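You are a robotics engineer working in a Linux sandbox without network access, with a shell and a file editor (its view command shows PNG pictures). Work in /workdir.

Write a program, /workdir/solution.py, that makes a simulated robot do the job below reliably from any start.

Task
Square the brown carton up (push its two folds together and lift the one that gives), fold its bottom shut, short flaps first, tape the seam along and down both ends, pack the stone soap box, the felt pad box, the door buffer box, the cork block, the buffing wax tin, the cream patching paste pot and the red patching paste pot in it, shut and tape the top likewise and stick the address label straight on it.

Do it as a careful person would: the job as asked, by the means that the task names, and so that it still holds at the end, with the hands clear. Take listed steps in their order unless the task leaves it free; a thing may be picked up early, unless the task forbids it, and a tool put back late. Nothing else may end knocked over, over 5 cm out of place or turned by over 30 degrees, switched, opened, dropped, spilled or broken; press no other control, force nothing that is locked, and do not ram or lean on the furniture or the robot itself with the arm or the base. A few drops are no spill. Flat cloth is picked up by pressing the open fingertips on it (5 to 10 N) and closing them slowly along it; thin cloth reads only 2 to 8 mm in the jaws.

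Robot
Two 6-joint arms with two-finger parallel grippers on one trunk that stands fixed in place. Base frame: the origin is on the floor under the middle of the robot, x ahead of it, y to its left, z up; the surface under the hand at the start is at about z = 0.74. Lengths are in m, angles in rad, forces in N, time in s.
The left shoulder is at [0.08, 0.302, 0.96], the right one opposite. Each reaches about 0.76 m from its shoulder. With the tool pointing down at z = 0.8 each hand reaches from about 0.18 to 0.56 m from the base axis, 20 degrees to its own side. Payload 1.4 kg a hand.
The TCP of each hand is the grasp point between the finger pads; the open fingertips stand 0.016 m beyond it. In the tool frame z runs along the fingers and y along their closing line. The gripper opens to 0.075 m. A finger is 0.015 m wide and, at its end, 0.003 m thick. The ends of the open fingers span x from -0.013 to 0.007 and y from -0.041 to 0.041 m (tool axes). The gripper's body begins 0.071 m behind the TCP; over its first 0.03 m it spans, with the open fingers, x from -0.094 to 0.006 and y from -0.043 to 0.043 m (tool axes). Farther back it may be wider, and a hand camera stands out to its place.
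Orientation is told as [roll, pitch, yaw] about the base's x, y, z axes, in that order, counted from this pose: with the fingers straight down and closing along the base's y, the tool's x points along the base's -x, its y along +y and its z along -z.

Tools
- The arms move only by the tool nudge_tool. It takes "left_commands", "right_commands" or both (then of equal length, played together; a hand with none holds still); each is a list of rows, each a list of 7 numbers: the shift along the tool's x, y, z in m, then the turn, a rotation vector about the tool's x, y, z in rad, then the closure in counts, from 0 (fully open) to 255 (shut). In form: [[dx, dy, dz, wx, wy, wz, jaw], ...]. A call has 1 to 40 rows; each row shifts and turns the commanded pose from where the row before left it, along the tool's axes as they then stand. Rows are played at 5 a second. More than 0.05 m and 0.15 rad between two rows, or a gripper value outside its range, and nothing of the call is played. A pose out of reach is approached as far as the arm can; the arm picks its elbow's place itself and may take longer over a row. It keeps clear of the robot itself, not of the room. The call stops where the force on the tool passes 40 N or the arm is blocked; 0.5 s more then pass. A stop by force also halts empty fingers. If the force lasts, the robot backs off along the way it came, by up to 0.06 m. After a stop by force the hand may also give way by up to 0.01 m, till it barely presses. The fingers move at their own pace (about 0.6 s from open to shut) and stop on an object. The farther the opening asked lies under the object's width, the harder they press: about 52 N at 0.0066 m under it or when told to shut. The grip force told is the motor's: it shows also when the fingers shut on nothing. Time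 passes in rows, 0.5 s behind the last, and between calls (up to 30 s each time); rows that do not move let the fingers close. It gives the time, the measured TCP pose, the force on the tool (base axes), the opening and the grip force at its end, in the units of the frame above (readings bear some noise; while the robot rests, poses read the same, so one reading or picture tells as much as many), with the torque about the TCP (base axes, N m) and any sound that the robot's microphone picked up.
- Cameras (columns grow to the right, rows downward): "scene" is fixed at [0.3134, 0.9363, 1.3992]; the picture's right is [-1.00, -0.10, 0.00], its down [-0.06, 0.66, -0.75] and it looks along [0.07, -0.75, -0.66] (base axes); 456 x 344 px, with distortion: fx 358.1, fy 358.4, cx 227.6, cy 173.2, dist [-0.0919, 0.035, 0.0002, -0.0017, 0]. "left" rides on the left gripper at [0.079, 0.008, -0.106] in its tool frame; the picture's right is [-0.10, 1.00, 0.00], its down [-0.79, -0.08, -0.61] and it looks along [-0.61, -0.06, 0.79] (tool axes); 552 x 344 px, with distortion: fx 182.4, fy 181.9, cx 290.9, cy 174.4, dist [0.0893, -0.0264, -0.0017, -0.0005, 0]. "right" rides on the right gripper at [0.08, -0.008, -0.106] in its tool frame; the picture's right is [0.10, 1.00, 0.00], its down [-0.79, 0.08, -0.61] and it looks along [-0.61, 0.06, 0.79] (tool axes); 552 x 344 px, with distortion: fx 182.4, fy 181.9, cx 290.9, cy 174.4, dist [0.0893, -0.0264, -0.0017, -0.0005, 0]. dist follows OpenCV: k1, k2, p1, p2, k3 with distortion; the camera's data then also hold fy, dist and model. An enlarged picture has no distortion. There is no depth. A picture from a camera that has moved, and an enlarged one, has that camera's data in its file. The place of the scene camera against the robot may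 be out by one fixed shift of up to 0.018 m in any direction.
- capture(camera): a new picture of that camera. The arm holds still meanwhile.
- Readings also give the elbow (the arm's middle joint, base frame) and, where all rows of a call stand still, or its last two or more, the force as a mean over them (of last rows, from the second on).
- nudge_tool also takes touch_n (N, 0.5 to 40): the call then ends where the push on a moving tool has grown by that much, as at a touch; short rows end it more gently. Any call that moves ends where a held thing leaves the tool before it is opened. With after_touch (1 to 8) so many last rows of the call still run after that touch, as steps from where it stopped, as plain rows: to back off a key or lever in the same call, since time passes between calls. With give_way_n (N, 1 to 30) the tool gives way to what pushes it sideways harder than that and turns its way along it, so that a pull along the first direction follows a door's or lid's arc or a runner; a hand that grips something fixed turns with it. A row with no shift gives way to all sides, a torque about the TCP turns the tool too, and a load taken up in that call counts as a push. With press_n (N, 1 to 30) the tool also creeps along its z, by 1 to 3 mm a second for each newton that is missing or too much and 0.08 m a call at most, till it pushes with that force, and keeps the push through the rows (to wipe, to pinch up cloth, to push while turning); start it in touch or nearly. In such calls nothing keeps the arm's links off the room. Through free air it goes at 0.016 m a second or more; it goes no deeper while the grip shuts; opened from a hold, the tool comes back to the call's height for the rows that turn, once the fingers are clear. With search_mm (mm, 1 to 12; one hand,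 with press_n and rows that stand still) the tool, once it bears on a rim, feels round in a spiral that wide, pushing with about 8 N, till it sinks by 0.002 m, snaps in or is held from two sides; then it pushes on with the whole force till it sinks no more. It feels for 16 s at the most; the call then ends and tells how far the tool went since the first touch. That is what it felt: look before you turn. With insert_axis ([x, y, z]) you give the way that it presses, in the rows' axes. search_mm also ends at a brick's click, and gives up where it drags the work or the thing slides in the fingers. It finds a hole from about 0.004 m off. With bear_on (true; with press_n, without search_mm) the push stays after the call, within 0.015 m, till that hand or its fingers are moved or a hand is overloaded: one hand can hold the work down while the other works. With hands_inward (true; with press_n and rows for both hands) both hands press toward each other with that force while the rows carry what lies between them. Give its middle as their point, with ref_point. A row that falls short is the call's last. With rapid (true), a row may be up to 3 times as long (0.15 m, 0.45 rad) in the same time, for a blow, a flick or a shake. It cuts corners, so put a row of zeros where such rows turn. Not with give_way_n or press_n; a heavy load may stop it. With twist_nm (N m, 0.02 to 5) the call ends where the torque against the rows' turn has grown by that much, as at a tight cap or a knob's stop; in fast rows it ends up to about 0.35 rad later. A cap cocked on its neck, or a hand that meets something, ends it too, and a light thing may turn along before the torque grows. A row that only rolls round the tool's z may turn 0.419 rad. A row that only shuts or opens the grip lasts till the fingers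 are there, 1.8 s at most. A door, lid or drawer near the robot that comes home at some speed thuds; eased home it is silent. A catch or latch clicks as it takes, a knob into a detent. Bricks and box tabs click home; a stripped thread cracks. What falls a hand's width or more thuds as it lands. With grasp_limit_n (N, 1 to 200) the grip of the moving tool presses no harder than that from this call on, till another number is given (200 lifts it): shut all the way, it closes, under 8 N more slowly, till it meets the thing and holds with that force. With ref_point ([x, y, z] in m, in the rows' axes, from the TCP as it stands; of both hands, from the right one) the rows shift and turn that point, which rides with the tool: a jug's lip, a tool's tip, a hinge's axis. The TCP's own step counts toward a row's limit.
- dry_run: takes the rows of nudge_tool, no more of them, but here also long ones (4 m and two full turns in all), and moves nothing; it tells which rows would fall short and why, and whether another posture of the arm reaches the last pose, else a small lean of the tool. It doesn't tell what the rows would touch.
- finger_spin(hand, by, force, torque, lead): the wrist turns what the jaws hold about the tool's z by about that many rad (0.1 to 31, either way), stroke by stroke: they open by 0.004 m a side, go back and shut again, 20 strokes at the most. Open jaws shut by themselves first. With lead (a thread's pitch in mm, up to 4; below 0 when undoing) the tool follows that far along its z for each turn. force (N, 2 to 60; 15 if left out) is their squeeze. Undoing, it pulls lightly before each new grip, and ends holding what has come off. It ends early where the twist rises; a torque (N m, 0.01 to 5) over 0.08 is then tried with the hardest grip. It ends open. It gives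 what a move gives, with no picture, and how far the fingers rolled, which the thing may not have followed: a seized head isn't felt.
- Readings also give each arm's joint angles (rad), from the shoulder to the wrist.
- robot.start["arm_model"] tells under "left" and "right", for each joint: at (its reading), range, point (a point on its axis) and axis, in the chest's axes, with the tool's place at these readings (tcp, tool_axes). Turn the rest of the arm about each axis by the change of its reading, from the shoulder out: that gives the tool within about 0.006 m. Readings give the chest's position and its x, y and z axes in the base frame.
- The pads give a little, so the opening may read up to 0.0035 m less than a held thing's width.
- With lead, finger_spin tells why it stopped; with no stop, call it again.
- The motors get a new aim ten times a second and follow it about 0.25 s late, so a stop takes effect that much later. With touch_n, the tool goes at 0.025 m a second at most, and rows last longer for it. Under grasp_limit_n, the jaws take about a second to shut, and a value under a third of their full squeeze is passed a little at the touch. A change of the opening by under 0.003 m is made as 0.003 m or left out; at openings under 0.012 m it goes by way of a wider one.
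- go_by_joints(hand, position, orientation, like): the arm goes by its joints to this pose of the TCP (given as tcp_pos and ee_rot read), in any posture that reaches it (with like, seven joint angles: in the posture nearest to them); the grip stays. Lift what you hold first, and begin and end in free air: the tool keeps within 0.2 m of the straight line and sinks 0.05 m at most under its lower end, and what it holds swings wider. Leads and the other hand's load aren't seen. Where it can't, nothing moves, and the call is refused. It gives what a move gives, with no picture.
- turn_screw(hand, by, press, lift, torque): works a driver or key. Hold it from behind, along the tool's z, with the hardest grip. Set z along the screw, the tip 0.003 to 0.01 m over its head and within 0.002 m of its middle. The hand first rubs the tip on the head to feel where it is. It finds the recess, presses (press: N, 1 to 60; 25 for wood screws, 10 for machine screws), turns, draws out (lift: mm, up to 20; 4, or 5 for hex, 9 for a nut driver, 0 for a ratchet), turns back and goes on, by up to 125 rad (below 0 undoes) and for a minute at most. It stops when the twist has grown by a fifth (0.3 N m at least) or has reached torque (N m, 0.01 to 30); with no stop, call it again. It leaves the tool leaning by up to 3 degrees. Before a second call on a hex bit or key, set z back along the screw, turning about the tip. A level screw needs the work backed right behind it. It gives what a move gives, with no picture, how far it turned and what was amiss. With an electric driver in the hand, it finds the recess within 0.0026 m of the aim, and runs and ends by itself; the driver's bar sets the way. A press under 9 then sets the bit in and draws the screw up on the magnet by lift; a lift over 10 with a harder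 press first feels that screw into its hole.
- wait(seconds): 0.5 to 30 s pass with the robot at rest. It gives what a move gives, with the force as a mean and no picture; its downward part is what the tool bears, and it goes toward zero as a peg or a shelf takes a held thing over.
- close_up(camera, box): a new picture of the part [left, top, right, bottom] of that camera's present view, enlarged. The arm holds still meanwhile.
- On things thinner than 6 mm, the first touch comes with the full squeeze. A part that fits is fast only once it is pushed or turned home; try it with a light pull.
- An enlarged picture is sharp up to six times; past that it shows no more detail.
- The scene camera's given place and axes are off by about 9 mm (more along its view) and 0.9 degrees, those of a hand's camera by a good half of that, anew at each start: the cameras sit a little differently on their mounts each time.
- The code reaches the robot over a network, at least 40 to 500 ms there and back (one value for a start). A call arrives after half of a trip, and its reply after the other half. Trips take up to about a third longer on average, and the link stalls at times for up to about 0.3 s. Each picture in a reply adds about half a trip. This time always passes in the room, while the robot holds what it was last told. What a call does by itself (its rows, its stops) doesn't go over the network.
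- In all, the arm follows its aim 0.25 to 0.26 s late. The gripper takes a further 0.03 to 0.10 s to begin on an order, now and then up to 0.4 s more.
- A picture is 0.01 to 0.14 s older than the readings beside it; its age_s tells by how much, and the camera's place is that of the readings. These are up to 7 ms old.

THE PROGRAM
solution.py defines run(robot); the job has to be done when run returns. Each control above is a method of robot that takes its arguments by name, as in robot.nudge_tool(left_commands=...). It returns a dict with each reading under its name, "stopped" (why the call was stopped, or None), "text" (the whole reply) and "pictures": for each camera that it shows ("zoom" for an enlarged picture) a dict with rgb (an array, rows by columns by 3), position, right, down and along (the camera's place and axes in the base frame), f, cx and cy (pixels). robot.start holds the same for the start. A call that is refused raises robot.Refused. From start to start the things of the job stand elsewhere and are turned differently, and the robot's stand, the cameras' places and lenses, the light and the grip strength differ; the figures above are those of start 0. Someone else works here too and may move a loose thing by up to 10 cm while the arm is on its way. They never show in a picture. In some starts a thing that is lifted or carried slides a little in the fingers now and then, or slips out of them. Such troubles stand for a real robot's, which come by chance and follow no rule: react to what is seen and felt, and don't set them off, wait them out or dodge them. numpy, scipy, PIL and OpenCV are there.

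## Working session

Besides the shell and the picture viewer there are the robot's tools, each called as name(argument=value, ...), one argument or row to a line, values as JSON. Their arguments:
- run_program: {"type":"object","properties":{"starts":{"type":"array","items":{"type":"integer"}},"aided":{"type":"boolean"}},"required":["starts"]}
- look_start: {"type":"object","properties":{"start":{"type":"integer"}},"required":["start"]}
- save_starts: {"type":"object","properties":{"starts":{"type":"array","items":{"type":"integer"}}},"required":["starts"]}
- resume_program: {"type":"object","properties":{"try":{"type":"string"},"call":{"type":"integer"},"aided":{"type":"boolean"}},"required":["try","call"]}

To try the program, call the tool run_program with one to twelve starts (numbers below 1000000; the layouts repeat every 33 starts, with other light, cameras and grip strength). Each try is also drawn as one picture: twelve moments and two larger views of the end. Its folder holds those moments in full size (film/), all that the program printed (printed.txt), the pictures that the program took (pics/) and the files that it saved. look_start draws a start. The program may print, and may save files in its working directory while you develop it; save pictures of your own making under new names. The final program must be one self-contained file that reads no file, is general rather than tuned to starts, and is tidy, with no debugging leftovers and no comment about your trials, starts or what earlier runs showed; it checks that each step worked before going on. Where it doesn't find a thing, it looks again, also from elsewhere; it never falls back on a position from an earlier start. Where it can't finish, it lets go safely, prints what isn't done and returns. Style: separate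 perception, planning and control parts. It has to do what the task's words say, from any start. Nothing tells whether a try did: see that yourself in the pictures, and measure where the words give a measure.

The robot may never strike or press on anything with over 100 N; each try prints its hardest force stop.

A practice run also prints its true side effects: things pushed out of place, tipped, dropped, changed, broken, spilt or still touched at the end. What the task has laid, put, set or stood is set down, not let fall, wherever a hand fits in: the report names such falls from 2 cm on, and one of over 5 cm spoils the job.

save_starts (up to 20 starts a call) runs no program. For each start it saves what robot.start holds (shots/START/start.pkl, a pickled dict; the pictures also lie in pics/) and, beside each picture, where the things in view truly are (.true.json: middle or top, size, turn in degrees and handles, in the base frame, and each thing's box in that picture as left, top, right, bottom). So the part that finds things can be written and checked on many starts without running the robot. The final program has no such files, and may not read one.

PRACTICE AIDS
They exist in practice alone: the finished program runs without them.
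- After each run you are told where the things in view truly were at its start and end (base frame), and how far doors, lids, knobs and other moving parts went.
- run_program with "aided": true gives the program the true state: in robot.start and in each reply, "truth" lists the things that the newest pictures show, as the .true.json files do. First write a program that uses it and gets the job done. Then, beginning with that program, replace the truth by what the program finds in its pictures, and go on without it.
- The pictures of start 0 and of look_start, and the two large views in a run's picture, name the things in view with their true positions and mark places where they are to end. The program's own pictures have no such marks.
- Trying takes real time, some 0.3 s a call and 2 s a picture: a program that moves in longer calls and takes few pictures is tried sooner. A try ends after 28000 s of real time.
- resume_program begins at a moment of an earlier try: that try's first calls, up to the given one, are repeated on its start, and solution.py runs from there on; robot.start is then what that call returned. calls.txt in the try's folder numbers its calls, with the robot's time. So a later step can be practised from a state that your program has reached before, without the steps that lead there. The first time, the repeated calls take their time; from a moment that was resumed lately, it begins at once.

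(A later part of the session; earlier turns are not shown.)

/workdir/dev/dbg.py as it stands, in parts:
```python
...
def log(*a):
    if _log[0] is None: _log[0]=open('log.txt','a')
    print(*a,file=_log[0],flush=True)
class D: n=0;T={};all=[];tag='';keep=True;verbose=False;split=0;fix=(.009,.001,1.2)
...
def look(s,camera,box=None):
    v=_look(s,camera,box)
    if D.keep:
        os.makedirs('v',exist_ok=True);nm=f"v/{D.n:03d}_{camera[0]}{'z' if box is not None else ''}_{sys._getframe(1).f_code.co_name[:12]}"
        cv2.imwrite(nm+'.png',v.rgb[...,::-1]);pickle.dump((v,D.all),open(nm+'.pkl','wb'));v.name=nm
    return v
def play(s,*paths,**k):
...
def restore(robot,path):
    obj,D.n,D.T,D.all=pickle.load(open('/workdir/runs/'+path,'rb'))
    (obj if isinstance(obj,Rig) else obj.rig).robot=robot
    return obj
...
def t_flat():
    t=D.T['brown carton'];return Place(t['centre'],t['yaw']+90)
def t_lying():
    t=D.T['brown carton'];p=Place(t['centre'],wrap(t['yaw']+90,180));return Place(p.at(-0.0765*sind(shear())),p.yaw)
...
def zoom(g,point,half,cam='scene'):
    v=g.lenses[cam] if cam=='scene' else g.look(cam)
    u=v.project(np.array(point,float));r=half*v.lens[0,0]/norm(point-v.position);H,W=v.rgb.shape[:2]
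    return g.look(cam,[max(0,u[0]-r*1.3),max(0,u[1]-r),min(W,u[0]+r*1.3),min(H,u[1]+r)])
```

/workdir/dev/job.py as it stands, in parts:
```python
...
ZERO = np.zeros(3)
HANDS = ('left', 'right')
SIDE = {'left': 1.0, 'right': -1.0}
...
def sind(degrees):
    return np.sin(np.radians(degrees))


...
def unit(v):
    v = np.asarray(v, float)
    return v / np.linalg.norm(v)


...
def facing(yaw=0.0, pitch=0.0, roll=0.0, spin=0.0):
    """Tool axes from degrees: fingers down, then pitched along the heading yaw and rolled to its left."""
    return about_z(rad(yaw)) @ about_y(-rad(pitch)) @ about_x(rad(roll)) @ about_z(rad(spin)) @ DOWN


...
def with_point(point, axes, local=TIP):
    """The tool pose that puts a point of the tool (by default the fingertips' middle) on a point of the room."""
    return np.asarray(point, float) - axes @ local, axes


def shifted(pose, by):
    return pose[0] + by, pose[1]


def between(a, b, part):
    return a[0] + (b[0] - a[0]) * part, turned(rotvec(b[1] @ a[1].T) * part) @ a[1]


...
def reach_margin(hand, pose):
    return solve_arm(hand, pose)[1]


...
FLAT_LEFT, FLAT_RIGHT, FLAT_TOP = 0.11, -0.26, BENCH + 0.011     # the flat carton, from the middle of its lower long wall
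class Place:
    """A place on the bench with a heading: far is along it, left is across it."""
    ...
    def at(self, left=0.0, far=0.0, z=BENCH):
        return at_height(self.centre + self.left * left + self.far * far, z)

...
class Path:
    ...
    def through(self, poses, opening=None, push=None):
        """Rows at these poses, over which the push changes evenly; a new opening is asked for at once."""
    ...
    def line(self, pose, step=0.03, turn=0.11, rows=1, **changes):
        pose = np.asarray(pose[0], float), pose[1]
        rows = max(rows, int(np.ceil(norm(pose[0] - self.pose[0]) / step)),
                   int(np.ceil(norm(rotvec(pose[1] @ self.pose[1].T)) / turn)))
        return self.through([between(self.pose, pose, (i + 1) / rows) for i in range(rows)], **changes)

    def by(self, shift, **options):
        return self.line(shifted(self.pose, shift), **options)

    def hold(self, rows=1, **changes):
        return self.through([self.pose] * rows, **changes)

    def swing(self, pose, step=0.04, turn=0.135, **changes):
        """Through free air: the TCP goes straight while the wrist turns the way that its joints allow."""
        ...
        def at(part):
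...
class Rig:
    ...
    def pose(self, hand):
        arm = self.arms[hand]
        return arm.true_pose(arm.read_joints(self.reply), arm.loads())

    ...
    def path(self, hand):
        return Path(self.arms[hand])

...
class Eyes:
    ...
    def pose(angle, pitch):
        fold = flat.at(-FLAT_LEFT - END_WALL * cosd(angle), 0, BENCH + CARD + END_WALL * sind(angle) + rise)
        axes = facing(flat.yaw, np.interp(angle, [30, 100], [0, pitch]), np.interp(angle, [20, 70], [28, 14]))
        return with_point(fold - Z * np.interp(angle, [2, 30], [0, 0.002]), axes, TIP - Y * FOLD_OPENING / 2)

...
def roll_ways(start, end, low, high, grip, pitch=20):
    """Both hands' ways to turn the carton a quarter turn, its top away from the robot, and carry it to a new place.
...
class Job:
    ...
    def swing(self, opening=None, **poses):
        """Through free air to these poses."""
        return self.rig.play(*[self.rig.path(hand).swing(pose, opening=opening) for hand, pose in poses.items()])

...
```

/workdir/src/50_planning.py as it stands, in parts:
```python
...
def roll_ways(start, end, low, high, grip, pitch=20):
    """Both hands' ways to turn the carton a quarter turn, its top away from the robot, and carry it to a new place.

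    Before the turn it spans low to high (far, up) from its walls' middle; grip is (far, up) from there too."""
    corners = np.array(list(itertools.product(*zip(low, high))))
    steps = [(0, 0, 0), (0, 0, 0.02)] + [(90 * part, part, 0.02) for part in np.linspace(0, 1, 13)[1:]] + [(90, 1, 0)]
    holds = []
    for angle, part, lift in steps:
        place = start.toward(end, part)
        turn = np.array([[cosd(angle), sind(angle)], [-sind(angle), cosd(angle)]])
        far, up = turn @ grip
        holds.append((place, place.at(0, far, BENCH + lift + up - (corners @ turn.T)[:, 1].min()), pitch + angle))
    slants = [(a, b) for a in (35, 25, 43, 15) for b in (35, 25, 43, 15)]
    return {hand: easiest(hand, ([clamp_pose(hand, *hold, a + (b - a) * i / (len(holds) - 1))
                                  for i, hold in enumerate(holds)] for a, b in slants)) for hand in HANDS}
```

```bash
cd /workdir; cat src/30_calibration.py; cat dev/ov.py dev/mos.py dev/lg.sh dev/build.py; tail -n 14 runs/038_start9/log.txt
```

```text
# ======================================================================================================================
# Perception
# ======================================================================================================================

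FINGER_BOX = [200, 110, 380, 222]                # the part of a hand picture that holds the fingertips
FINGER_MARK = np.array([0.0058, 0.003, 0.016])    # what shows as a finger's end, from its pad's face (tool axes)


class Chart:
    """A level grid for pictures seen from straight above: rows run toward the robot, columns to its right."""

    def __init__(self, xs, ys, cell):
        self.x, self.y, self.cell = xs[1], ys[1], cell
        self.shape = int((xs[1] - xs[0]) / cell), int((ys[1] - ys[0]) / cell)

    def place(self, column, row, z):
        return np.stack(np.broadcast_arrays(self.x - row * self.cell, self.y - column * self.cell, z), -1)

    def points(self, z):
        rows, columns = np.indices(self.shape)
        return self.place(columns, rows, z)

    def cells(self, points):
        points = np.asarray(points, float)
        return np.stack([self.y - points[..., 1], self.x - points[..., 0]], -1) / self.cell


def lit(view):
    """The pixels that aren't the black of the fingers or of the label feeder."""
    value = cv2.GaussianBlur(view.rgb.max(2), (0, 0), 1)
    return value > 0.5 * np.percentile(value, 75)


class Grain:
    """Spots of the bench's grain in one hand picture: their places as first guessed, their looks and their rays."""

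    def __init__(self, view):
        reach = 1.3 * (view.position[2] - BENCH)
        x, y = view.position[:2]
        chart = Chart((max(0.2, x - reach), min(0.85, x + reach)), (y - reach, y + reach), 0.001)
        points = chart.points(BENCH)
        clear = cv2.erode(lit(view).astype(np.uint8), np.ones((7, 7), np.uint8), borderValue=0)
        mask = view.sample(points, clear) * (np.hypot(points[..., 0] - x, points[..., 1] - y) < reach)
        image = view.sample(points, np.ascontiguousarray(view.rgb[..., 2]), cv2.INTER_CUBIC)
        sift = cv2.SIFT_create(contrastThreshold=0.015)
        spots = {spot.pt: cv2.KeyPoint(*spot.pt, spot.size, 0, spot.response, spot.octave)
                 for spot in sift.detect(image, mask) if spot.size < 20}
        spots, self.looks = sift.compute(image, list(spots.values()))
        places = np.array([chart.place(spot.pt[0] - 0.25, spot.pt[1] - 0.25, BENCH) for spot in spots]).reshape(-1, 3)
        self.view, self.rays = view, (places - view.position) @ view.axes

    def places(self):
        rays = self.rays @ self.view.axes.T
        return (self.view.position + rays * (BENCH - self.view.position[2]) / rays[:, 2:])[:, :2]

    def shared_with(self, other, within):
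        """The rays, in both pictures, of well spread spots that both show; None if there are too few."""
        if min(len(self.rays), len(other.rays)) < 12:
            return None
        here, there = self.places(), other.places()
        apart = cdist(here, there)
        mine, theirs = np.flatnonzero(apart.min(1) < within), np.flatnonzero(apart.min(0) < 0.06)
        if min(len(mine), len(theirs)) < 12:
            return None
        apart, a, b = apart[np.ix_(mine, theirs)], self.looks[mine], other.looks[theirs]
        unlike = np.where(apart < max(within, 0.03), (a ** 2).sum(1)[:, None] + (b ** 2).sum(1) - 2 * a @ b.T, 1e8)
        best, second = np.partition(unlike, 1, axis=1)[:, :2].T
        choice = unlike.argmin(1)
        good = np.flatnonzero((best < 0.6 * second) & (best < 280 ** 2) & (apart[np.arange(len(mine)), choice] < within))
        good = good[np.argsort(best[good])]
        good = good[np.unique(np.round(here[mine[good]] / 0.02), axis=0, return_index=True)[1]]
        mine, theirs = mine[good], theirs[choice[good]]
        if len(mine) >= 8 and within > 0.01:
            fits = cv2.findHomography(here[mine], there[theirs], cv2.RANSAC, 0.0012)[1]
            kept = np.flatnonzero(fits) if fits is not None else []
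            mine, theirs = mine[kept], theirs[kept]
        return (self.rays[mine], other.rays[theirs]) if len(mine) >= 8 else None


def finger_ends(view):
    """(tool point, ray) for each fingertip that stands clear in an enlarged picture of FINGER_BOX."""
    value = cv2.GaussianBlur(view.rgb.max(2).astype(np.float32), (0, 0), 0.7)
    found = []
    for side in (-1, 1) if view.opening > 0.01 else (0,):
        mark = FINGER_MARK * [1, side, 1] + Y * side * view.opening / 2
        position, axes = view.tool
        column, row = view.project(position + axes @ mark).round().astype(int)
        top, left = max(row - 45, 0), max(column - 45, 0)
        patch = value[top:row + 60, left:column + 46]
        dark = patch < np.percentile(patch, 8) + 0.3 * (np.percentile(patch, 70) - np.percentile(patch, 8))
        parts = cv2.connectedComponents(dark.astype(np.uint8), connectivity=4)[1]
        if not parts[-1].any():
            continue
        rows, columns = np.nonzero(parts == np.bincount(parts[-1][parts[-1] > 0]).argmax())
        end = rows <= rows.min() + 3
        if rows.min() > 2 and np.ptp(columns[end]) < 22 and np.ptp(columns[rows <= rows.min() + 15]) < 34:
            found.append((mark, view.local_rays([left + columns[end].mean(), top + rows.min()])[0]))
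    return found


class Calibration:
    """Finds how the arms truly stand: pictures taken from many postures have to agree on the bench's grain."""

    # For each arm: joint offsets, give under load, play, and the camera's shift and turn on its mount.
    SPREAD = np.concatenate([rad([3.0] * 6), rad([0.01, 0.03, 0.15, 0.12, 0.3, 0.06]), rad([0.01] + [0.1] * 5),
                             [0.007, 0.003, 0.008], rad([0.6] * 3)])
    POSTURE_SPREAD = rad(0.15)

    def __init__(self, arms):
        self.arms = arms
        self.views, self.grains, self.pairs, self.marks = [], [], [], []
        self.moved = np.zeros(48)

    def add(self, view):
        self.views.append(view)
        self.grains.append(Grain(view))

    def add_fingers(self, view):
        ends = finger_ends(view)
        self.marks += [(view.camera, mark, ray) for mark, ray in ends]
        return len(ends)

    def camera(self, view, own):
        """A picture's camera pose, and its motion (shift at the origin, turn) for each unknown that bears on it."""
        arm = self.arms[view.camera]
        weight, exerted = joint_torques(arm.hand, view.joints, view.loads)
        pivots, joint_axes, (tcp, axes) = chain(arm.hand, view.joints + arm.bending(view.joints, view.loads)[0] + own)
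        position = tcp + axes @ arm.mount[0]
        joints = np.vstack([np.cross(pivots, joint_axes).T, joint_axes.T])
        mount = np.block([[axes, np.cross(position, axes.T).T], [np.zeros((3, 3)), axes]])
        moment = weight - exerted
        motion = np.hstack([joints, joints * moment, joints * np.tanh(moment / 0.05), mount, joints])
        return position, axes @ arm.mount[1], motion

    @staticmethod
    def on_bench(camera, rays):
        position, axes, motion = camera
        rays = rays @ axes.T
        rays = rays / rays[:, 2:]
        points = position + rays * (BENCH - position[2])
        shifts = motion[None, :3] + np.cross(motion[3:].T[None], points[:, None]).transpose(0, 2, 1)
        return points[:, :2], shifts[:, :2] - rays[:, :2, None] * shifts[:, 2:]

    def solve(self):
        """Sets the arms' models. Returns the usual gap left between two pictures of one spot."""
        own = np.zeros((len(self.views), 6))
        for within, rounds in ((0.09, 10), (0.005, 5), (0.003, 4)):
            pairs = [(i, j, self.grains[i].shared_with(self.grains[j], within))
                     for i, j in itertools.combinations(range(len(self.views)), 2)]
            self.pairs = [(i, j, *shared) for i, j, shared in pairs if shared]
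            if not self.pairs:
                return np.inf
            gap = self.adjust(own, within / 3, rounds)
        return gap

    def adjust(self, own, first_gap, rounds):
        count = len(self.views)
        spread = np.concatenate([self.SPREAD, self.SPREAD, np.full(6 * count, self.POSTURE_SPREAD)])
        columns = [np.r_[24 * HANDS.index(view.camera) + np.arange(24), 48 + 6 * i + np.arange(6)]
                   for i, view in enumerate(self.views)]
        for step in range(rounds):
            normal = np.diag(1 / spread ** 2)
            pull = np.concatenate([self.moved, own.ravel()]) / spread ** 2
            cameras = [self.camera(view, own[i]) for i, view in enumerate(self.views)]
            gaps = []
            for i, j, rays_i, rays_j in self.pairs:
                (a, motion_a), (b, motion_b) = self.on_bench(cameras[i], rays_i), self.on_bench(cameras[j], rays_j)
                gaps.append(np.linalg.norm(a - b, axis=1))
                scale = max(0.0006, first_gap * 0.55 ** step)
                trust = 1 / (0.0012 * (1 + (gaps[-1] / scale) ** 2)) * min(1.0, 0.004 / scale)
                rows = (np.concatenate([motion_a, -motion_b], 2) * trust[:, None, None]).reshape(-1, 60)
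                used = np.concatenate([columns[i], columns[j]])
                np.add.at(normal, np.ix_(used, used), rows.T @ rows)
                np.add.at(pull, used, rows.T @ ((a - b) * trust[:, None]).ravel())
            for hand, mark, ray in self.marks:
                position, axes = self.arms[hand].mount
                way = unit(axes @ ray)
                across = np.eye(3) - np.outer(way, way)
                gap = across @ (position - mark)
                rows = np.hstack([across, np.cross(np.eye(3), way).T * (way @ (mark - position))])
                trust = 1 / (0.0003 ** 2 * (1 + (scale < 0.003) * (norm(gap) / 0.001) ** 2))
                used = 24 * HANDS.index(hand) + np.arange(18, 24)
                normal[np.ix_(used, used)] += trust * rows.T @ rows
                pull[used] += trust * rows.T @ gap
            change = -np.linalg.solve(normal, pull)
            self.moved += change[:48]
            own += change[48:].reshape(-1, 6)
            for hand, part in zip(HANDS, change[:48].reshape(2, 24)):
                arm = self.arms[hand]
                arm.offset, arm.give, arm.play = arm.offset + part[:6], arm.give + part[6:12], arm.play + part[12:18]
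                arm.mount = arm.mount[0] + part[18:21], turned(part[21:]) @ arm.mount[1]
        for i, view in enumerate(self.views):
            view.position, view.axes = self.camera(view, own[i])[:2]
        self.own, self.normal = own, normal
        return float(np.median(np.concatenate(gaps)))


from dbg import *
import glob
def draw(v,im,pts,col,closed=False):
    pts=np.array(pts,float)
    if closed: pts=np.vstack([pts,pts[:1]])
    P=np.vstack([np.linspace(a,b,12) for a,b in zip(pts,pts[1:])]) if len(pts)>1 else pts
    u=v.project(P)
    if len(u)==1: cv2.circle(im,tuple((u[0]*16).astype(int)),40,col,1,cv2.LINE_AA,4)
    else: cv2.polylines(im,[(u*16).astype(np.int32)],False,col,1,cv2.LINE_AA,4)
def views(run,pat='*'): return [pickle.load(open(f,'rb'))[0] for f in sorted(glob.glob(f'/workdir/runs/{run}/v/{pat}.pkl'))]
def save(ims,cols=3,sc=1,name='m'):
    H=max(i.shape[0] for i in ims);W=max(i.shape[1] for i in ims)
    ims=[cv2.copyMakeBorder(i,0,H-i.shape[0],0,W-i.shape[1],0) for i in ims]
    while len(ims)%cols: ims.append(np.zeros_like(ims[0]))
    m=np.vstack([np.hstack(ims[i:i+cols]) for i in range(0,len(ims),cols)])
    if sc!=1: m=cv2.resize(m,None,fx=sc,fy=sc,interpolation=cv2.INTER_AREA)
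    cv2.imwrite(f'/workdir/tmp/{name}.png',m[...,::-1])
import sys,glob,cv2,numpy as np,os
# usage: mos.py rundir cols scale idx...   (idx = prefix of picture file); hand pictures are turned upright
d=sys.argv[1];cols=int(sys.argv[2]);sc=float(sys.argv[3]);ims=[]
fs=[]
for a in sys.argv[4:]:
    if '-' in a and a.replace('-','').isdigit():
        lo,hi=map(int,a.split('-'))
        for i in range(lo,hi+1): fs+=sorted(glob.glob(f'{d}/pics/{i:03d}_*.png'))
    elif a.isdigit(): fs+=sorted(glob.glob(f'{d}/pics/{int(a):03d}_*.png'))
    else: fs+=sorted(glob.glob(f'{d}/{a}'))
for f in fs:
    im=cv2.imread(f)
    im=cv2.resize(im,None,fx=sc,fy=sc,interpolation=cv2.INTER_CUBIC if sc>1 else cv2.INTER_AREA)
    cv2.putText(im,os.path.basename(f)[:-4],(4,16),0,0.5,(255,0,255),1,cv2.LINE_AA);ims.append(im)
H=max(i.shape[0] for i in ims);W=max(i.shape[1] for i in ims)
ims=[cv2.copyMakeBorder(i,0,H-i.shape[0],0,W-i.shape[1],0) for i in ims]
while len(ims)%cols: ims.append(np.zeros_like(ims[0]))
cv2.imwrite('/workdir/tmp/m.png',np.vstack([np.hstack(ims[i:i+cols]) for i in range(0,len(ims),cols)]))
#!/bin/bash
for d in /workdir/runs/${1}_*; do [ $(ls -d /workdir/runs/${1}_* | wc -l) -gt 1 ] && echo "== $d"
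cut -c1-${3:-190} $d/log.txt | uniq | head -${2:-70}; tail -8 $d/printed.txt 2>/dev/null| cut -c1-200; done
import glob,sys
src=''.join(open(f).read() for f in sorted(glob.glob('/workdir/src/*.py')))
open('/workdir/dev/job.py','w').write(src.rstrip()+'\n')
if 'final' in sys.argv: open('/workdir/solution.py','w').write(src.rstrip()+'\n')
#65 t=91  L[469,239,882] e[-1,7,-2] F[1,1,-3] w0 R[475,-163,982] e[4,1,2] F[4,2,2] w22 W=81.0 |[470,22,742] y-89 t0
CKPT sq call 65 t 91.4
#66 t=95 swing L[461,191,896] e[-1,1,-4] F[1,2,2] w55 R[468,-170,896] e[-1,0,-4] F[-4,0,2] w55 W=81.0 |[470,22,742] y-89 t0
#67 t=96 roll_over L[464,159,848] e[1,-1,-2] F[-2,1,2] w55 R[467,-139,847] e[-3,2,-3] F[-2,-1,3] w55 W=81.0 |[470,22,742] y-89 t0
#68 t=97 settle L[462,159,848] e[-1,-1,-2] F[2,1,-6] w55 R[469,-141,848] e[0,0,-2] F[0,1,-3] w55 W=81.0 |[470,22,742] y-89 t0
#69 t=98 settle L[461,159,848] e[-2,-1,-2] F[2,0,-5] w55 R[467,-141,847] e[-2,0,-3] F[2,0,-5] w55 W=81.0 |[470,22,742] y-89 t0
#70 t=100 roll_over L[459,138,850] e[-4,-2,1] F[1,7,1] w55 R[465,-116,851] e[-4,5,1] F[1,-6,2] w55 W=90.0 |[470,12,742] y-89 t0
#71 t=104  .12 L[472,119,934] e[-9,-17,8] F[-4,0,0] w55 R[475,-109,930] e[-9,16,5] F[-4,0,1] w55 W=75.5 |[441,49,742] y-88 t0
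#72 t=107  .24 L[485,115,915] e[-6,-17,12] F[-9,0,0] w55 R[486,-111,912] e[-6,19,9] F[-8,1,0] w55 W=75.5 |[441,49,742] y-88 t0
#73 t=110  .36 L[494,160,877] e[3,-1,6] F[-9,-3,2] w55 R[492,-159,874] e[1,1,4] F[-9,3,2] w55 W=58.9 |[433,45,742] y-83 t0
#74 t=113  .48 L[407,269,974] e[0,0,1] F[6,1,3] w55 R[407,-269,974] e[1,1,1] F[5,0,2] w55 W=58.9 |[433,45,742] y-83 t0
#75 t=116 roll_over L[359,330,1035] e[-1,0,5] F[2,2,2] w55 R[358,-329,1033] e[-2,1,3] F[3,-1,4] w55 W=58.9 |[433,45,742] y-83 t0
#76 t=116  L[359,330,1035] e[-1,0,5] F[2,2,2] w55 R[358,-329,1033] e[-2,1,3] F[3,-1,4] w55 W=58.9 |[433,45,742] y-83 t0
CKPT t1 call 76 t 115.5
```

View /workdir/start0/pics/000_scene.png

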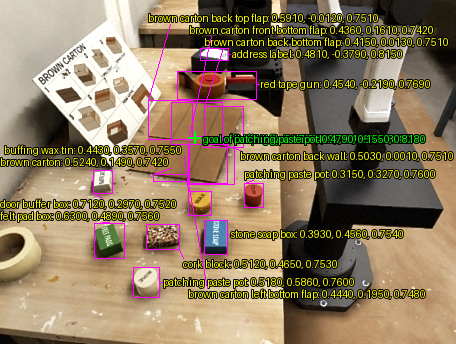

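```bash
cd /workdir; cat > solution.py <<'E'
import sys; sys.path.insert(0,'/workdir/dev')
from dbg import *
def run(robot):
    j=restore(robot,'038_start9/ck_sq.pkl');g=rig=j.rig
    D.verbose=True
    start,end=t_lying(),Place([.46,0.0],0)
    ways = roll_ways(start,end,(-.126,-.0783),(.126,.0783),(0,0.01))
    for h in HANDS: log(h,[round(reach_margin(h,p),2) for p in ways[h]],ways[h][0][1][:,2],ways[h][-1][1][:,2])
    outward = {hand: start.left * SIDE[hand] for hand in HANDS}
    j.swing(0.055, **{hand: shifted(ways[hand][0], outward[hand] * 0.05 + Z * 0.05) for hand in HANDS})
    rig.play(*[rig.path(hand).line(shifted(ways[hand][0], outward[hand] * 0.02)) for hand in HANDS])
    F=12
    rig.play(*[rig.path(hand).line(ways[hand][0], rows=4).hold(4, push=-outward[hand] * F) for hand in HANDS])
    zoom(g,start.at(0,0,.83),.2);g.look('left')
    paths = {hand: rig.path(hand) for hand in HANDS}
    for i,(left, right) in enumerate(list(zip(ways['left'], ways['right']))[1:]):
        paths = {hand: rig.path(hand) for hand in HANDS}
        squeeze = unit(right[0] - left[0]) * F
        paths['left'].through([between(paths['left'].pose, left, 0.5), left], push=squeeze)
        paths['right'].through([between(paths['right'].pose, right, 0.5), right], push=-squeeze)
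        rig.play(*paths.values())
        if i in (0,2,5,9): zoom(g,start.at(0,0,.86),.2)
E
```

```text
(no output)
```

resume_program(
  try="runs/038_start9",
  call=65,
  aided=true,
)

```text
start 9: the program ran to its end; ended at 117 s after 23 calls; force stops 0; side effects: carton back is still touched; carton back top is still touched; picture: runs/039_start9/film.png
truly, at the start (base frame, m): brown carton middle [0.498, -0.03, 0.742], turned -98.0 degrees; stone soap box middle [0.429, 0.272, 0.754], turned -140.0 degrees; brown carton inside top [0.454, -0.024, 0.818], turned -98.0 degrees; felt pad box middle [0.559, 0.254, 0.756], turned 136.0 degrees; door buffer box middle [0.51, 0.42, 0.752], turned 135.0 degrees; cork block middle [0.682, 0.232, 0.753], turned 36.0 degrees; buffing wax tin middle [0.374, 0.162, 0.755], turned 38.0 degrees; patching paste pot middle [0.417, 0.404, 0.76], turned 57.0 degrees; patching paste pot middle [0.702, 0.341, 0.76], turned -101.0 degrees; address label middle [0.611, -0.557, 0.815], turned -79.0 degrees; brown carton front bottom flap middle [0.41, -0.018, 0.742], turned to 0.0 degrees (shut 90.0, open 0.0); brown carton back bottom flap middle [0.389, -0.166, 0.751], turned to 0.0 degrees (shut 90.0, open 0.0); brown carton left bottom flap middle [0.419, 0.016, 0.748], turned to 0.0 degrees (shut 90.0, open 0.0); brown carton back wall middle [0.477, -0.179, 0.751], turned to 178.0 degrees (shut 90.0, open 0.0); brown carton left wall middle [0.503, 0.005, 0.748], turned to 2.0 degrees (shut 90.0, open 0.0); brown carton right wall middle [0.472, -0.214, 0.744], turned to 2.0 degrees (shut 90.0, open 0.0)
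truly, at the end (base frame, m): brown carton middle [0.424, 0.081, 0.742], turned -84.0 degrees; stone soap box middle [0.429, 0.272, 0.754], turned -140.0 degrees; brown carton inside top [0.38, 0.076, 0.818], turned -84.0 degrees; door buffer box middle [0.51, 0.42, 0.752], turned 135.0 degrees; cork block middle [0.682, 0.232, 0.753], turned 36.0 degrees; buffing wax tin middle [0.368, 0.215, 0.755], turned 39.0 degrees; patching paste pot middle [0.417, 0.404, 0.76], turned 57.0 degrees; patching paste pot middle [0.702, 0.341, 0.76], turned -101.0 degrees; address label middle [0.611, -0.557, 0.815], turned -79.0 degrees; brown carton right wall middle [0.44, -0.074, 0.803], turned to 54.2 degrees (shut 90.0, open 0.0); brown carton back wall middle [0.433, -0.006, 0.867], turned to 125.8 degrees (shut 90.0, open 0.0); brown carton back top flap middle [0.521, 0.003, 0.866], turned to 1.3 degrees (shut 90.0, open 0.0); brown carton left wall middle [0.417, 0.148, 0.806], turned to 54.2 degrees (shut 90.0, open 0.0); brown carton right top flap middle [0.524, -0.065, 0.803], turned to -0.0 degrees (shut 90.0, open 0.0); brown carton left top flap middle [0.502, 0.157, 0.806], turned to 0.0 degrees (shut 90.0, open 0.0); brown carton right bottom flap middle [0.355, -0.082, 0.803], turned to -0.0 degrees (shut 90.0, open 0.0)
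truly, parts that move: brown carton front bottom flap turns from 90 (shut) to 0 (open) degrees: 0 at the start, 0 to 0 on the way, 0 at the end; brown carton back bottom flap turns from 90 (shut) to 0 (open) degrees: 0 at the start, 0 to 0 on the way, 0 at the end; brown carton left bottom flap turns from 90 (shut) to 0 (open) degrees: 0 at the start, 0 to 1.1 on the way, 1.1 at the end; brown carton back wall turns from 90 (shut) to 0 (open) degrees: 178 at the start, 45 to 178 on the way, 125.8 at the end; brown carton left wall turns from 90 (shut) to 0 (open) degrees: 2 at the start, 2 to 135 on the way, 54.2 at the end; brown carton right wall turns from 90 (shut) to 0 (open) degrees: 2 at the start, 2 to 135 on the way, 54.2 at the end; brown carton right bottom flap turns from 90 (shut) to 0 (open) degrees: -0 at the start, -0 to -0 on the way, -0 at the end; brown carton back top flap turns from 90 (shut) to 0 (open) degrees: 0 at the start, 0 to 1.3 on the way, 1.3 at the end
```

```bash
cd /workdir; dev/lg.sh 039; python3 dev/mos.py runs/039_start9 3 0.8 'v/*.png'
```

```text
left [0.25, 0.31, 0.47, 0.47, 0.46, 0.46, 0.46, 0.46, 0.46, 0.45, 0.45, 0.45, 0.46, 0.32, 0.38] [ 0.556  -0.8077 -0.1962] [-0.1962 -0.8192 -0.539 ]
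right [0.29, 0.34, 0.47, 0.46, 0.46, 0.46, 0.45, 0.45, 0.45, 0.45, 0.45, 0.45, 0.45, 0.32, 0.38] [ 0.5217  0.8303 -0.1962] [-0.1962  0.8192 -0.539 ]
#66 t=95 swing L[460,190,877] e[-2,0,-3] F[1,1,2] w55 R[469,-170,876] e[-1,1,-4] F[-3,0,2] w55 W=81.0 |[470,22,742] y-89 t0
#67 t=96 run L[464,160,828] e[2,1,-2] F[-2,2,4] w55 R[467,-138,828] e[-2,2,-2] F[-2,-1,5] w55 W=81.0 |[470,22,742] y-89 t0
#68 t=98 run L[464,136,833] e[1,-4,3] F[1,12,2] w55 R[466,-116,831] e[-3,5,2] F[-1,-13,2] w55 W=90.0 |[469,11,742] y-89 t0
#71 t=100 run L[457,136,848] e[-6,-4,-2] F[3,11,-5] w55 R[461,-116,845] e[-8,5,-5] F[4,-10,-4] w55 W=90.1
#73 t=101 run L[461,136,866] e[-4,-3,0] F[-1,10,-4] w55 R[464,-116,863] e[-6,5,-3] F[0,-9,-4] w55 W=90.0
#74 t=103 run L[455,127,885] e[-11,-12,5] F[-2,8,-1] w55 R[471,-115,890] e[1,8,11] F[2,-8,-3] w55 W=69.6
#76 t=104 run L[448,112,900] e[-19,-27,8] F[-1,1,-2] w55 R[452,-100,897] e[-20,24,5] F[0,0,-4] w55 W=50.6
#77 t=105 run L[452,111,914] e[-16,-27,12] F[2,1,-3] w55 R[453,-99,907] e[-20,25,5] F[-1,-1,-4] w55 W=51.1
#78 t=106 run L[453,110,919] e[-17,-27,10] F[0,1,-4] w55 R[455,-99,915] e[-17,26,6] F[0,0,-4] w55 W=52.3
#80 t=108 run L[453,108,928] e[-17,-28,13] F[-2,1,0] w55 R[455,-99,923] e[-18,27,9] F[-5,0,0] w55 W=64.9 |[441,41,774] y-82 t17
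#81 t=109 run L[454,107,932] e[-17,-29,15] F[-8,0,0] w55 R[457,-99,929] e[-16,28,12] F[-7,2,2] w55 W=73.3 |[437,63,742] y-85 t0
#82 t=110 run L[457,106,932] e[-14,-29,16] F[-7,0,1] w55 R[459,-99,931] e[-14,29,14] F[-7,1,1] w55 W=73.3 |[437,63,742] y-85 t0
#83 t=112 run L[459,105,930] e[-13,-29,16] F[-6,0,0] w55 R[460,-100,927] e[-13,29,13] F[-7,1,1] w55 W=73.3 |[437,63,742] y-85 t0
#85 t=113 run L[459,104,923] e[-13,-28,15] F[-8,0,1] w55 R[461,-100,921] e[-12,29,13] F[-7,2,1] w55 W=73.3 |[437,63,742] y-85 t0
#86 t=114 run L[463,103,918] e[-8,-29,18] F[-9,-1,1] w55 R[463,-100,912] e[-10,30,12] F[-8,1,2] w55 W=72.8 |[437,63,742] y-85 t0
#87 t=115 run L[470,99,915] e[-1,-32,27] F[-7,-1,3] w55 R[467,-100,907] e[-5,31,18] F[-8,1,2] w55 W=68.1 |[437,65,742] y-85 t0
#88 t=117 run L[468,96,899] e[-4,-35,30] F[1,0,4] w55 R[468,-103,890] e[-4,29,21] F[0,0,2] w55 W=54.5 |[431,90,742] y-83 t0
```

View /workdir/tmp/m.png

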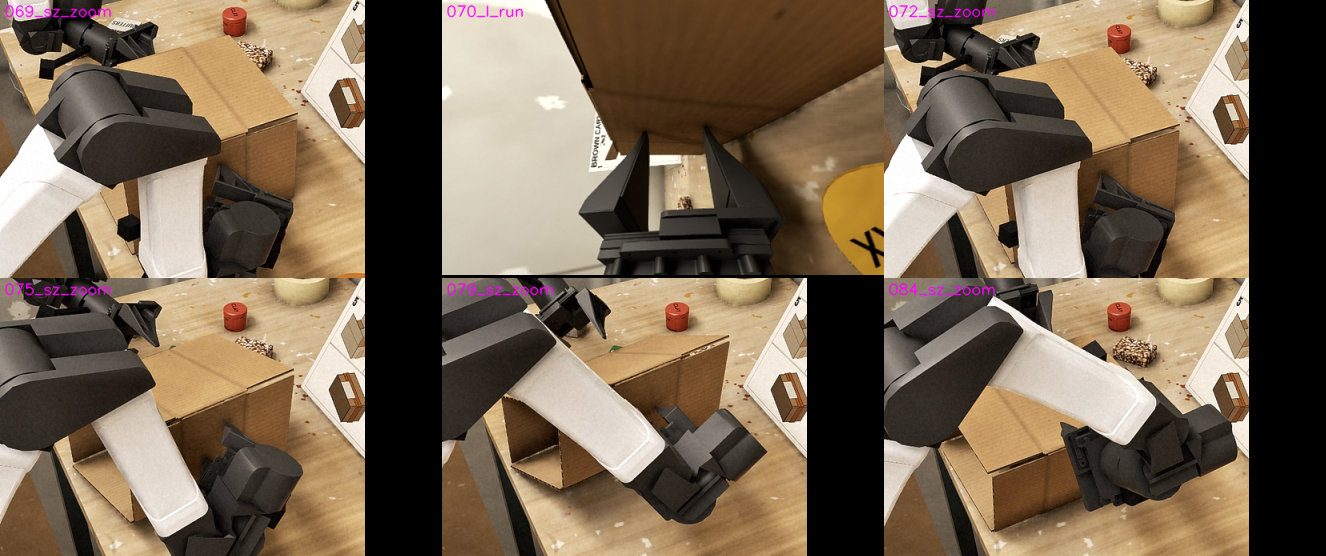

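```bash
cd /workdir; cat > solution.py <<'E'
import sys; sys.path.insert(0,'/workdir/dev')
from dbg import *
def run(robot):
    j=restore(robot,'036_start9/ck_drag.pkl');g=rig=j.rig
    f=t_flat();log(f.centre,f.yaw)
    # left holds the flat carton down; right rubs on it
    g.play(g.path('left').swing(with_point(f.at(0.07,0,FLAT_TOP+.04),facing(0,0,-30)),opening=0).by(-Z*.04).hold(3,push=-Z*25))
    for pitch,roll,w in ((0,0,.055),(15,0,.055),(25,0,.055),(35,0,.055),(50,0,.055),(-15,0,.055),(-28,0,.055),(0,15,0),(0,35,0),(0,50,0),(25,25,0),(0,30,.03)):
        R=facing(0,pitch,roll);P=with_point(f.at(-0.17,0 if pitch>=0 else -0.06,FLAT_TOP+0.003+w/2*sind(roll)),R)
        g.play(g.path('right').swing(shifted(P,Z*.03),opening=w).line(P,rows=3).hold(3,push=-Z*8))
        a=g.pose('right')[0];F0=np.array(g.reply['right_wrist_force'])
        g.play(g.path('right').by(-Y*0.03,rows=6))
        b=g.pose('right')[0];F1=np.array(g.reply['right_wrist_force'])
        g.play(g.path('right').by(Y*0.03,rows=6))
        c=g.pose('right')[0];F2=np.array(g.reply['right_wrist_force'])
        log(pitch,roll,w,'moved',((b-a)*1000).round(),((c-b)*1000).round(),F0,F1,F2)
        g.play(g.path('right').hold(2,push=ZERO).by(Z*.03))
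E
```

```text
(no output)
```

resume_program(
  try="runs/036_start9",
  call=49,
  aided=true,
)

```text
start 9: the program ran to its end; ended at 163 s after 49 calls; force stops 0; side effects: carton left is still touched; picture: runs/040_start9/film.png
truly, at the start (base frame, m): brown carton middle [0.498, -0.03, 0.742], turned -98.0 degrees; stone soap box middle [0.429, 0.272, 0.754], turned -140.0 degrees; brown carton inside top [0.454, -0.024, 0.818], turned -98.0 degrees; felt pad box middle [0.559, 0.254, 0.756], turned 136.0 degrees; door buffer box middle [0.51, 0.42, 0.752], turned 135.0 degrees; cork block middle [0.682, 0.232, 0.753], turned 36.0 degrees; buffing wax tin middle [0.374, 0.162, 0.755], turned 38.0 degrees; patching paste pot middle [0.417, 0.404, 0.76], turned 57.0 degrees; patching paste pot middle [0.702, 0.341, 0.76], turned -101.0 degrees; address label middle [0.611, -0.557, 0.815], turned -79.0 degrees; brown carton front bottom flap middle [0.41, -0.018, 0.742], turned to 0.0 degrees (shut 90.0, open 0.0); brown carton back bottom flap middle [0.389, -0.166, 0.751], turned to 0.0 degrees (shut 90.0, open 0.0); brown carton left bottom flap middle [0.419, 0.016, 0.748], turned to 0.0 degrees (shut 90.0, open 0.0); brown carton back wall middle [0.477, -0.179, 0.751], turned to 178.0 degrees (shut 90.0, open 0.0); brown carton left wall middle [0.503, 0.005, 0.748], turned to 2.0 degrees (shut 90.0, open 0.0); brown carton right wall middle [0.472, -0.214, 0.744], turned to 2.0 degrees (shut 90.0, open 0.0)
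truly, at the end (base frame, m): brown carton middle [0.466, 0.024, 0.742], turned -89.0 degrees; stone soap box middle [0.429, 0.272, 0.754], turned -140.0 degrees; brown carton inside top [0.421, 0.023, 0.818], turned -89.0 degrees; felt pad box middle [0.559, 0.254, 0.756], turned 136.0 degrees; door buffer box middle [0.51, 0.42, 0.752], turned 135.0 degrees; cork block middle [0.682, 0.232, 0.753], turned 36.0 degrees; buffing wax tin middle [0.374, 0.162, 0.755], turned 38.0 degrees; patching paste pot middle [0.417, 0.404, 0.76], turned 57.0 degrees; patching paste pot middle [0.702, 0.341, 0.76], turned -101.0 degrees; address label middle [0.611, -0.557, 0.815], turned -79.0 degrees; brown carton left wall middle [0.465, 0.059, 0.748], turned to 2.0 degrees (shut 90.0, open 0.0); brown carton back wall middle [0.469, -0.126, 0.751], turned to 178.0 degrees (shut 90.0, open 0.0); brown carton left bottom flap middle [0.38, 0.057, 0.748], turned to 0.0 degrees (shut 90.0, open 0.0); brown carton back bottom flap middle [0.38, -0.128, 0.751], turned to 0.4 degrees (shut 90.0, open 0.0); brown carton left top flap middle [0.55, 0.061, 0.748], turned to 0.0 degrees (shut 90.0, open 0.0); brown carton back top flap middle [0.557, -0.124, 0.751], turned to 0.0 degrees (shut 90.0, open 0.0)
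truly, parts that move: brown carton front bottom flap turns from 90 (shut) to 0 (open) degrees: 0 at the start, 0 to 0.1 on the way, 0.1 at the end; brown carton back bottom flap turns from 90 (shut) to 0 (open) degrees: 0 at the start, 0 to 0.5 on the way, 0.4 at the end; brown carton left bottom flap turns from 90 (shut) to 0 (open) degrees: 0 at the start, 0 to 0 on the way, 0 at the end; brown carton back wall turns from 90 (shut) to 0 (open) degrees: 178 at the start, 178 to 178 on the way, 178 at the end; brown carton left wall turns from 90 (shut) to 0 (open) degrees: 2 at the start, 2 to 2 on the way, 2 at the end; brown carton right wall turns from 90 (shut) to 0 (open) degrees: 2 at the start, 2 to 2 on the way, 2 at the end; brown carton right bottom flap turns from 90 (shut) to 0 (open) degrees: -0 at the start, -0 to -0 on the way, 0 at the end; brown carton back top flap turns from 90 (shut) to 0 (open) degrees: 0 at the start, 0 to 0 on the way, 0 at the end
```

```bash
cd /workdir; dev/lg.sh 040
```

```text
[0.4704 0.0357 0.74  ] 0.20000000000000284
0 0 0.055 moved [ 1. -5.  2.] [-0.  5. -2.] [-3.  -1.4  8.3] [5.9 8.9 6.9] [-7.4 -3.1  7. ]
15 0 0.055 moved [ 0. -5.  2.] [-0.  5. -2.] [ 2.7  1.2 11.2] [4.8 7.9 6.3] [-4.9 -3.8  8.8]
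25 0 0.055 moved [-0. -5.  2.] [-0.  5. -2.] [-1.   0.  10.9] [2.2 6.6 6.1] [-4.1 -3.7  9. ]
35 0 0.055 moved [ 0. -6.  2.] [-1.  5. -2.] [-0.8  0.1 12.2] [1.2 7.2 7.6] [-5.9 -4.6 13.4]
50 0 0.055 moved [  1. -29.   0.] [ 2. 30. -0.] [ 0.2  0.1 10.1] [1.6 1.4 5.1] [-2.1 -3.   9.6]
-15 0 0.055 moved [ 1. -7.  2.] [-1.  5. -2.] [-4.1 -0.2  9.5] [5.9 7.9 7.4] [-7.3 -4.5  8.2]
  !! margin right -0.32 [ 19.  87.  14. 106.  81.  17.]
  !! margin right -0.19 [19. 86. 21. 99. 81. 17.]
  !! margin right -0.26 [ 19.  90.  14. 103.  81.  17.]
-28 0 0.055 moved [30. -6. 41.] [-6.  4. -9.] [3.  0.9 5.7] [-2.3  3.  12.3] [ 5.9 -1.2 16.7]
  !! margin right -0.32 [ 19.  87.  14. 106.  81.  17.]
  !! margin right -0.13 [18. 80. 26. 95. 80. 17.]
0 15 0 moved [-28. -22. -24.] [ 1. 24. -0.] [-4.3 -2.6 20.2] [-11.7  -0.6   6.4] [-13.6  -2.1   9.3]
0 35 0 moved [ -2. -16.  -0.] [-0.  4. -0.] [ 1.5 -0.8  8.5] [-5.8  4.   7.7] [-1.  -6.2 12. ]
0 50 0 moved [ -3. -25.  -0.] [-1. 24.  0.] [ 0.1 -0.7  9.3] [-6.4  3.4  9.3] [ 4.7 -4.   4.1]
25 25 0 moved [ -2. -16.  -0.] [-0.  4. -0.] [-0.3 -1.1 12.7] [4.5 4.4 3.3] [-4.2 -6.3 15.4]
0 30 0.03 moved [ -1. -17.   0.] [ 0.  5. -1.] [2.9 0.2 9.1] [3.3 3.8 4.8] [-2.2 -5.2 11.8]
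```

```bash
cd /workdir; sed -i 's/slants = \[(a, b) for a in (35, 25, 43, 15) for b in (35, 25, 43, 15)\]/slants = [(a, b) for a in (20, 25, 15, 30) for b in (20, 25, 15, 30)]/' src/50_planning.py; python3 dev/build.py; cat > solution.py <<'E'
import sys; sys.path.insert(0,'/workdir/dev')
from dbg import *
def run(robot):
    j=restore(robot,'038_start9/ck_sq.pkl');g=rig=j.rig
    D.verbose=True
    start,end=t_lying(),Place([.46,0.0],0)
    ways = roll_ways(start,end,(-.126,-.0783),(.126,.0783),(0,0.0))
    for h in HANDS: log(h,[round(reach_margin(h,p),2) for p in ways[h]],ways[h][0][1][:,2],ways[h][-1][1][:,2])
    outward = {hand: start.left * SIDE[hand] for hand in HANDS}
    j.swing(0.07, **{hand: shifted(ways[hand][0], outward[hand] * 0.05 + Z * 0.05) for hand in HANDS})
    rig.play(*[rig.path(hand).line(shifted(ways[hand][0], outward[hand] * 0.02)) for hand in HANDS])
    F=7
    rig.play(*[rig.path(hand).line(ways[hand][0], rows=4).hold(4, push=-outward[hand] * F) for hand in HANDS])
    paths = {hand: rig.path(hand) for hand in HANDS}
    for i,(left, right) in enumerate(list(zip(ways['left'], ways['right']))[1:]):
        paths = {hand: rig.path(hand) for hand in HANDS}
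        squeeze = unit(right[0] - left[0]) * F
        paths['left'].through([between(paths['left'].pose, left, 0.5), left], push=squeeze)
        paths['right'].through([between(paths['right'].pose, right, 0.5), right], push=-squeeze)
        rig.play(*paths.values())
        if i in (0,2,3,5,9,13): zoom(g,start.at(0,0,.86),.25)
E
```

```text
(no output)
```

resume_program(
  try="runs/038_start9",
  call=65,
  aided=true,
)

```text
start 9: the program ran to its end; ended at 117 s after 23 calls; force stops 0; side effects: carton left top is still touched; carton back top is still touched; picture: runs/041_start9/film.png
truly, at the start (base frame, m): brown carton middle [0.498, -0.03, 0.742], turned -98.0 degrees; stone soap box middle [0.429, 0.272, 0.754], turned -140.0 degrees; brown carton inside top [0.454, -0.024, 0.818], turned -98.0 degrees; felt pad box middle [0.559, 0.254, 0.756], turned 136.0 degrees; door buffer box middle [0.51, 0.42, 0.752], turned 135.0 degrees; cork block middle [0.682, 0.232, 0.753], turned 36.0 degrees; buffing wax tin middle [0.374, 0.162, 0.755], turned 38.0 degrees; patching paste pot middle [0.417, 0.404, 0.76], turned 57.0 degrees; patching paste pot middle [0.702, 0.341, 0.76], turned -101.0 degrees; address label middle [0.611, -0.557, 0.815], turned -79.0 degrees; brown carton front bottom flap middle [0.41, -0.018, 0.742], turned to 0.0 degrees (shut 90.0, open 0.0); brown carton back bottom flap middle [0.389, -0.166, 0.751], turned to 0.0 degrees (shut 90.0, open 0.0); brown carton left bottom flap middle [0.419, 0.016, 0.748], turned to 0.0 degrees (shut 90.0, open 0.0); brown carton back wall middle [0.477, -0.179, 0.751], turned to 178.0 degrees (shut 90.0, open 0.0); brown carton left wall middle [0.503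, 0.005, 0.748], turned to 2.0 degrees (shut 90.0, open 0.0); brown carton right wall middle [0.472, -0.214, 0.744], turned to 2.0 degrees (shut 90.0, open 0.0)
truly, at the end (base frame, m): brown carton middle [0.406, 0.026, 0.746], turned -89.0 degrees; stone soap box middle [0.429, 0.272, 0.754], turned -140.0 degrees; felt pad box middle [0.559, 0.254, 0.756], turned 136.0 degrees; door buffer box middle [0.51, 0.42, 0.752], turned 135.0 degrees; cork block middle [0.682, 0.232, 0.753], turned 36.0 degrees; buffing wax tin middle [0.374, 0.189, 0.755], turned 35.0 degrees; patching paste pot middle [0.417, 0.404, 0.76], turned 57.0 degrees; patching paste pot middle [0.702, 0.341, 0.76], turned -101.0 degrees; address label middle [0.611, -0.557, 0.815], turned -79.0 degrees; brown carton left wall middle [0.41, 0.115, 0.819], turned to 72.7 degrees (shut 90.0, open 0.0); brown carton left top flap middle [0.495, 0.116, 0.813], turned to 1.2 degrees (shut 90.0, open 0.0); brown carton right wall middle [0.414, -0.108, 0.818], turned to 72.7 degrees (shut 90.0, open 0.0); brown carton right top flap middle [0.499, -0.107, 0.812], turned to -0.0 degrees (shut 90.0, open 0.0); brown carton back wall middle [0.418, -0.019, 0.892], turned to 107.3 degrees (shut 90.0, open 0.0); brown carton back top flap middle [0.507, -0.017, 0.882], turned to 4.4 degrees (shut 90.0, open 0.0); brown carton left bottom flap middle [0.326, 0.113, 0.826], turned to 1.0 degrees (shut 90.0, open 0.0)
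truly, parts that move: brown carton front bottom flap turns from 90 (shut) to 0 (open) degrees: 0 at the start, 0 to 0 on the way, 0 at the end; brown carton back bottom flap turns from 90 (shut) to 0 (open) degrees: 0 at the start, 0 to 0 on the way, 0 at the end; brown carton left bottom flap turns from 90 (shut) to 0 (open) degrees: 0 at the start, 0 to 1.1 on the way, 1 at the end; brown carton back wall turns from 90 (shut) to 0 (open) degrees: 178 at the start, 90.1 to 178 on the way, 107.3 at the end; brown carton left wall turns from 90 (shut) to 0 (open) degrees: 2 at the start, 2 to 90.5 on the way, 72.7 at the end; brown carton right wall turns from 90 (shut) to 0 (open) degrees: 2 at the start, 2 to 90.5 on the way, 72.7 at the end; brown carton left top flap turns from 90 (shut) to 0 (open) degrees: 0 at the start, 0 to 1.2 on the way, 1.2 at the end; brown carton right top flap turns from 90 (shut) to 0 (open) degrees: -0 at the start, -0 to -0 on the way, -0 at the end
```

```bash
cd /workdir; dev/lg.sh 041; python3 dev/mos.py runs/041_start9 3 0.8 'v/*.png'
```

```text
left [0.31, 0.31, 0.31, 0.31, 0.31, 0.31, 0.31, 0.31, 0.31, 0.31, 0.31, 0.31, 0.32, 0.32, 0.32] [ 0.341  -0.9328 -0.117 ] [-0.117  -0.9397 -0.3214]
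right [0.31, 0.31, 0.31, 0.31, 0.31, 0.31, 0.31, 0.31, 0.31, 0.31, 0.31, 0.31, 0.32, 0.32, 0.32] [ 0.3016  0.9462 -0.117 ] [-0.117   0.9397 -0.3214]
#66 t=95 swing L[465,192,867] e[-1,2,-2] F[0,2,2] w70 R[473,-170,866] e[-1,1,-2] F[-4,0,3] w70 W=81.0 |[470,22,742] y-89 t0
#67 t=96 run L[470,162,819] e[3,2,1] F[-4,2,5] w70 R[472,-140,820] e[-1,1,1] F[-3,-2,5] w70 W=81.0 |[470,22,742] y-89 t0
#68 t=98 run L[467,138,821] e[-1,-2,3] F[0,8,3] w70 R[471,-117,820] e[-2,4,2] F[1,-8,3] w70 W=89.9 |[469,12,742] y-88 t0
#69 t=100 run L[462,138,834] e[-5,-3,-4] F[2,5,-5] w70 R[466,-117,830] e[-7,4,-8] F[4,-6,-6] w70 W=90.5 |[462,10,753] y-89 t2
#71 t=101 run L[463,138,850] e[-4,-2,-4] F[3,6,-4] w70 R[467,-118,850] e[-5,4,-4] F[4,-5,-4] w70 W=89.7 |[453,10,771] y-88 t9
#72 t=102 run L[464,138,864] e[-3,-1,-4] F[-2,5,-4] w70 R[464,-118,864] e[-7,5,-4] F[-1,-4,-4] w70 W=90.1 |[441,10,787] y-90 t16
#74 t=104 run L[463,137,876] e[-2,-1,-4] F[0,5,-5] w70 R[466,-119,877] e[-4,4,-4] F[-2,-4,-4] w70 W=89.5 |[433,9,803] y-89 t23
#76 t=105 run L[464,136,887] e[-2,-1,-4] F[3,6,-5] w70 R[464,-120,888] e[-5,5,-3] F[-1,-3,-4] w70 W=89.9 |[422,8,817] y-90 t31
#77 t=106 run L[461,135,894] e[-3,-2,-5] F[-1,6,-4] w70 R[464,-121,894] e[-4,4,-4] F[1,-4,-5] w70 W=89.6 |[414,6,829] y-89 t37
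#79 t=108 run L[456,124,900] e[-8,-12,-4] F[-1,0,-4] w70 R[459,-117,899] e[-8,9,-5] F[0,-1,-5] w70 W=64.7 |[428,29,767] y-82 t13
#80 t=109 run L[456,124,906] e[-7,-11,-1] F[-6,0,1] w70 R[459,-117,906] e[-7,10,-1] F[-4,0,0] w70 W=65.2 |[423,32,766] y-84 t13
#81 t=110 run L[456,123,911] e[-7,-11,3] F[-7,0,3] w70 R[458,-117,908] e[-7,11,1] F[-6,1,2] w70 W=68.1 |[420,33,762] y-86 t11
#82 t=112 run L[455,121,911] e[-7,-12,5] F[-6,-2,2] w70 R[457,-117,909] e[-6,11,3] F[-4,0,2] w70 W=76.0 |[417,33,752] y-87 t5
#84 t=113 run L[453,120,905] e[-8,-13,3] F[-7,-2,2] w70 R[455,-117,905] e[-8,12,3] F[-7,2,2] w70 W=74.5 |[415,36,742] y-88 t0
#85 t=114 run L[458,119,904] e[-3,-12,9] F[-6,-2,3] w70 R[459,-118,906] e[-2,13,12] F[-5,2,4] w70 W=74.4 |[414,36,743] y-88 t1
#86 t=115 run L[462,119,906] e[2,-12,21] F[-5,-3,6] w70 R[463,-119,907] e[3,12,22] F[-6,2,7] w70 W=73.8 btf=3 |[414,36,743] y-88 t2
#87 t=116 run L[468,117,901] e[8,-14,36] F[-2,-2,8] w70 R[469,-121,902] e[9,10,38] F[-5,0,8] w70 W=72.8 btf=4 |[414,36,746] y-88 t4
```

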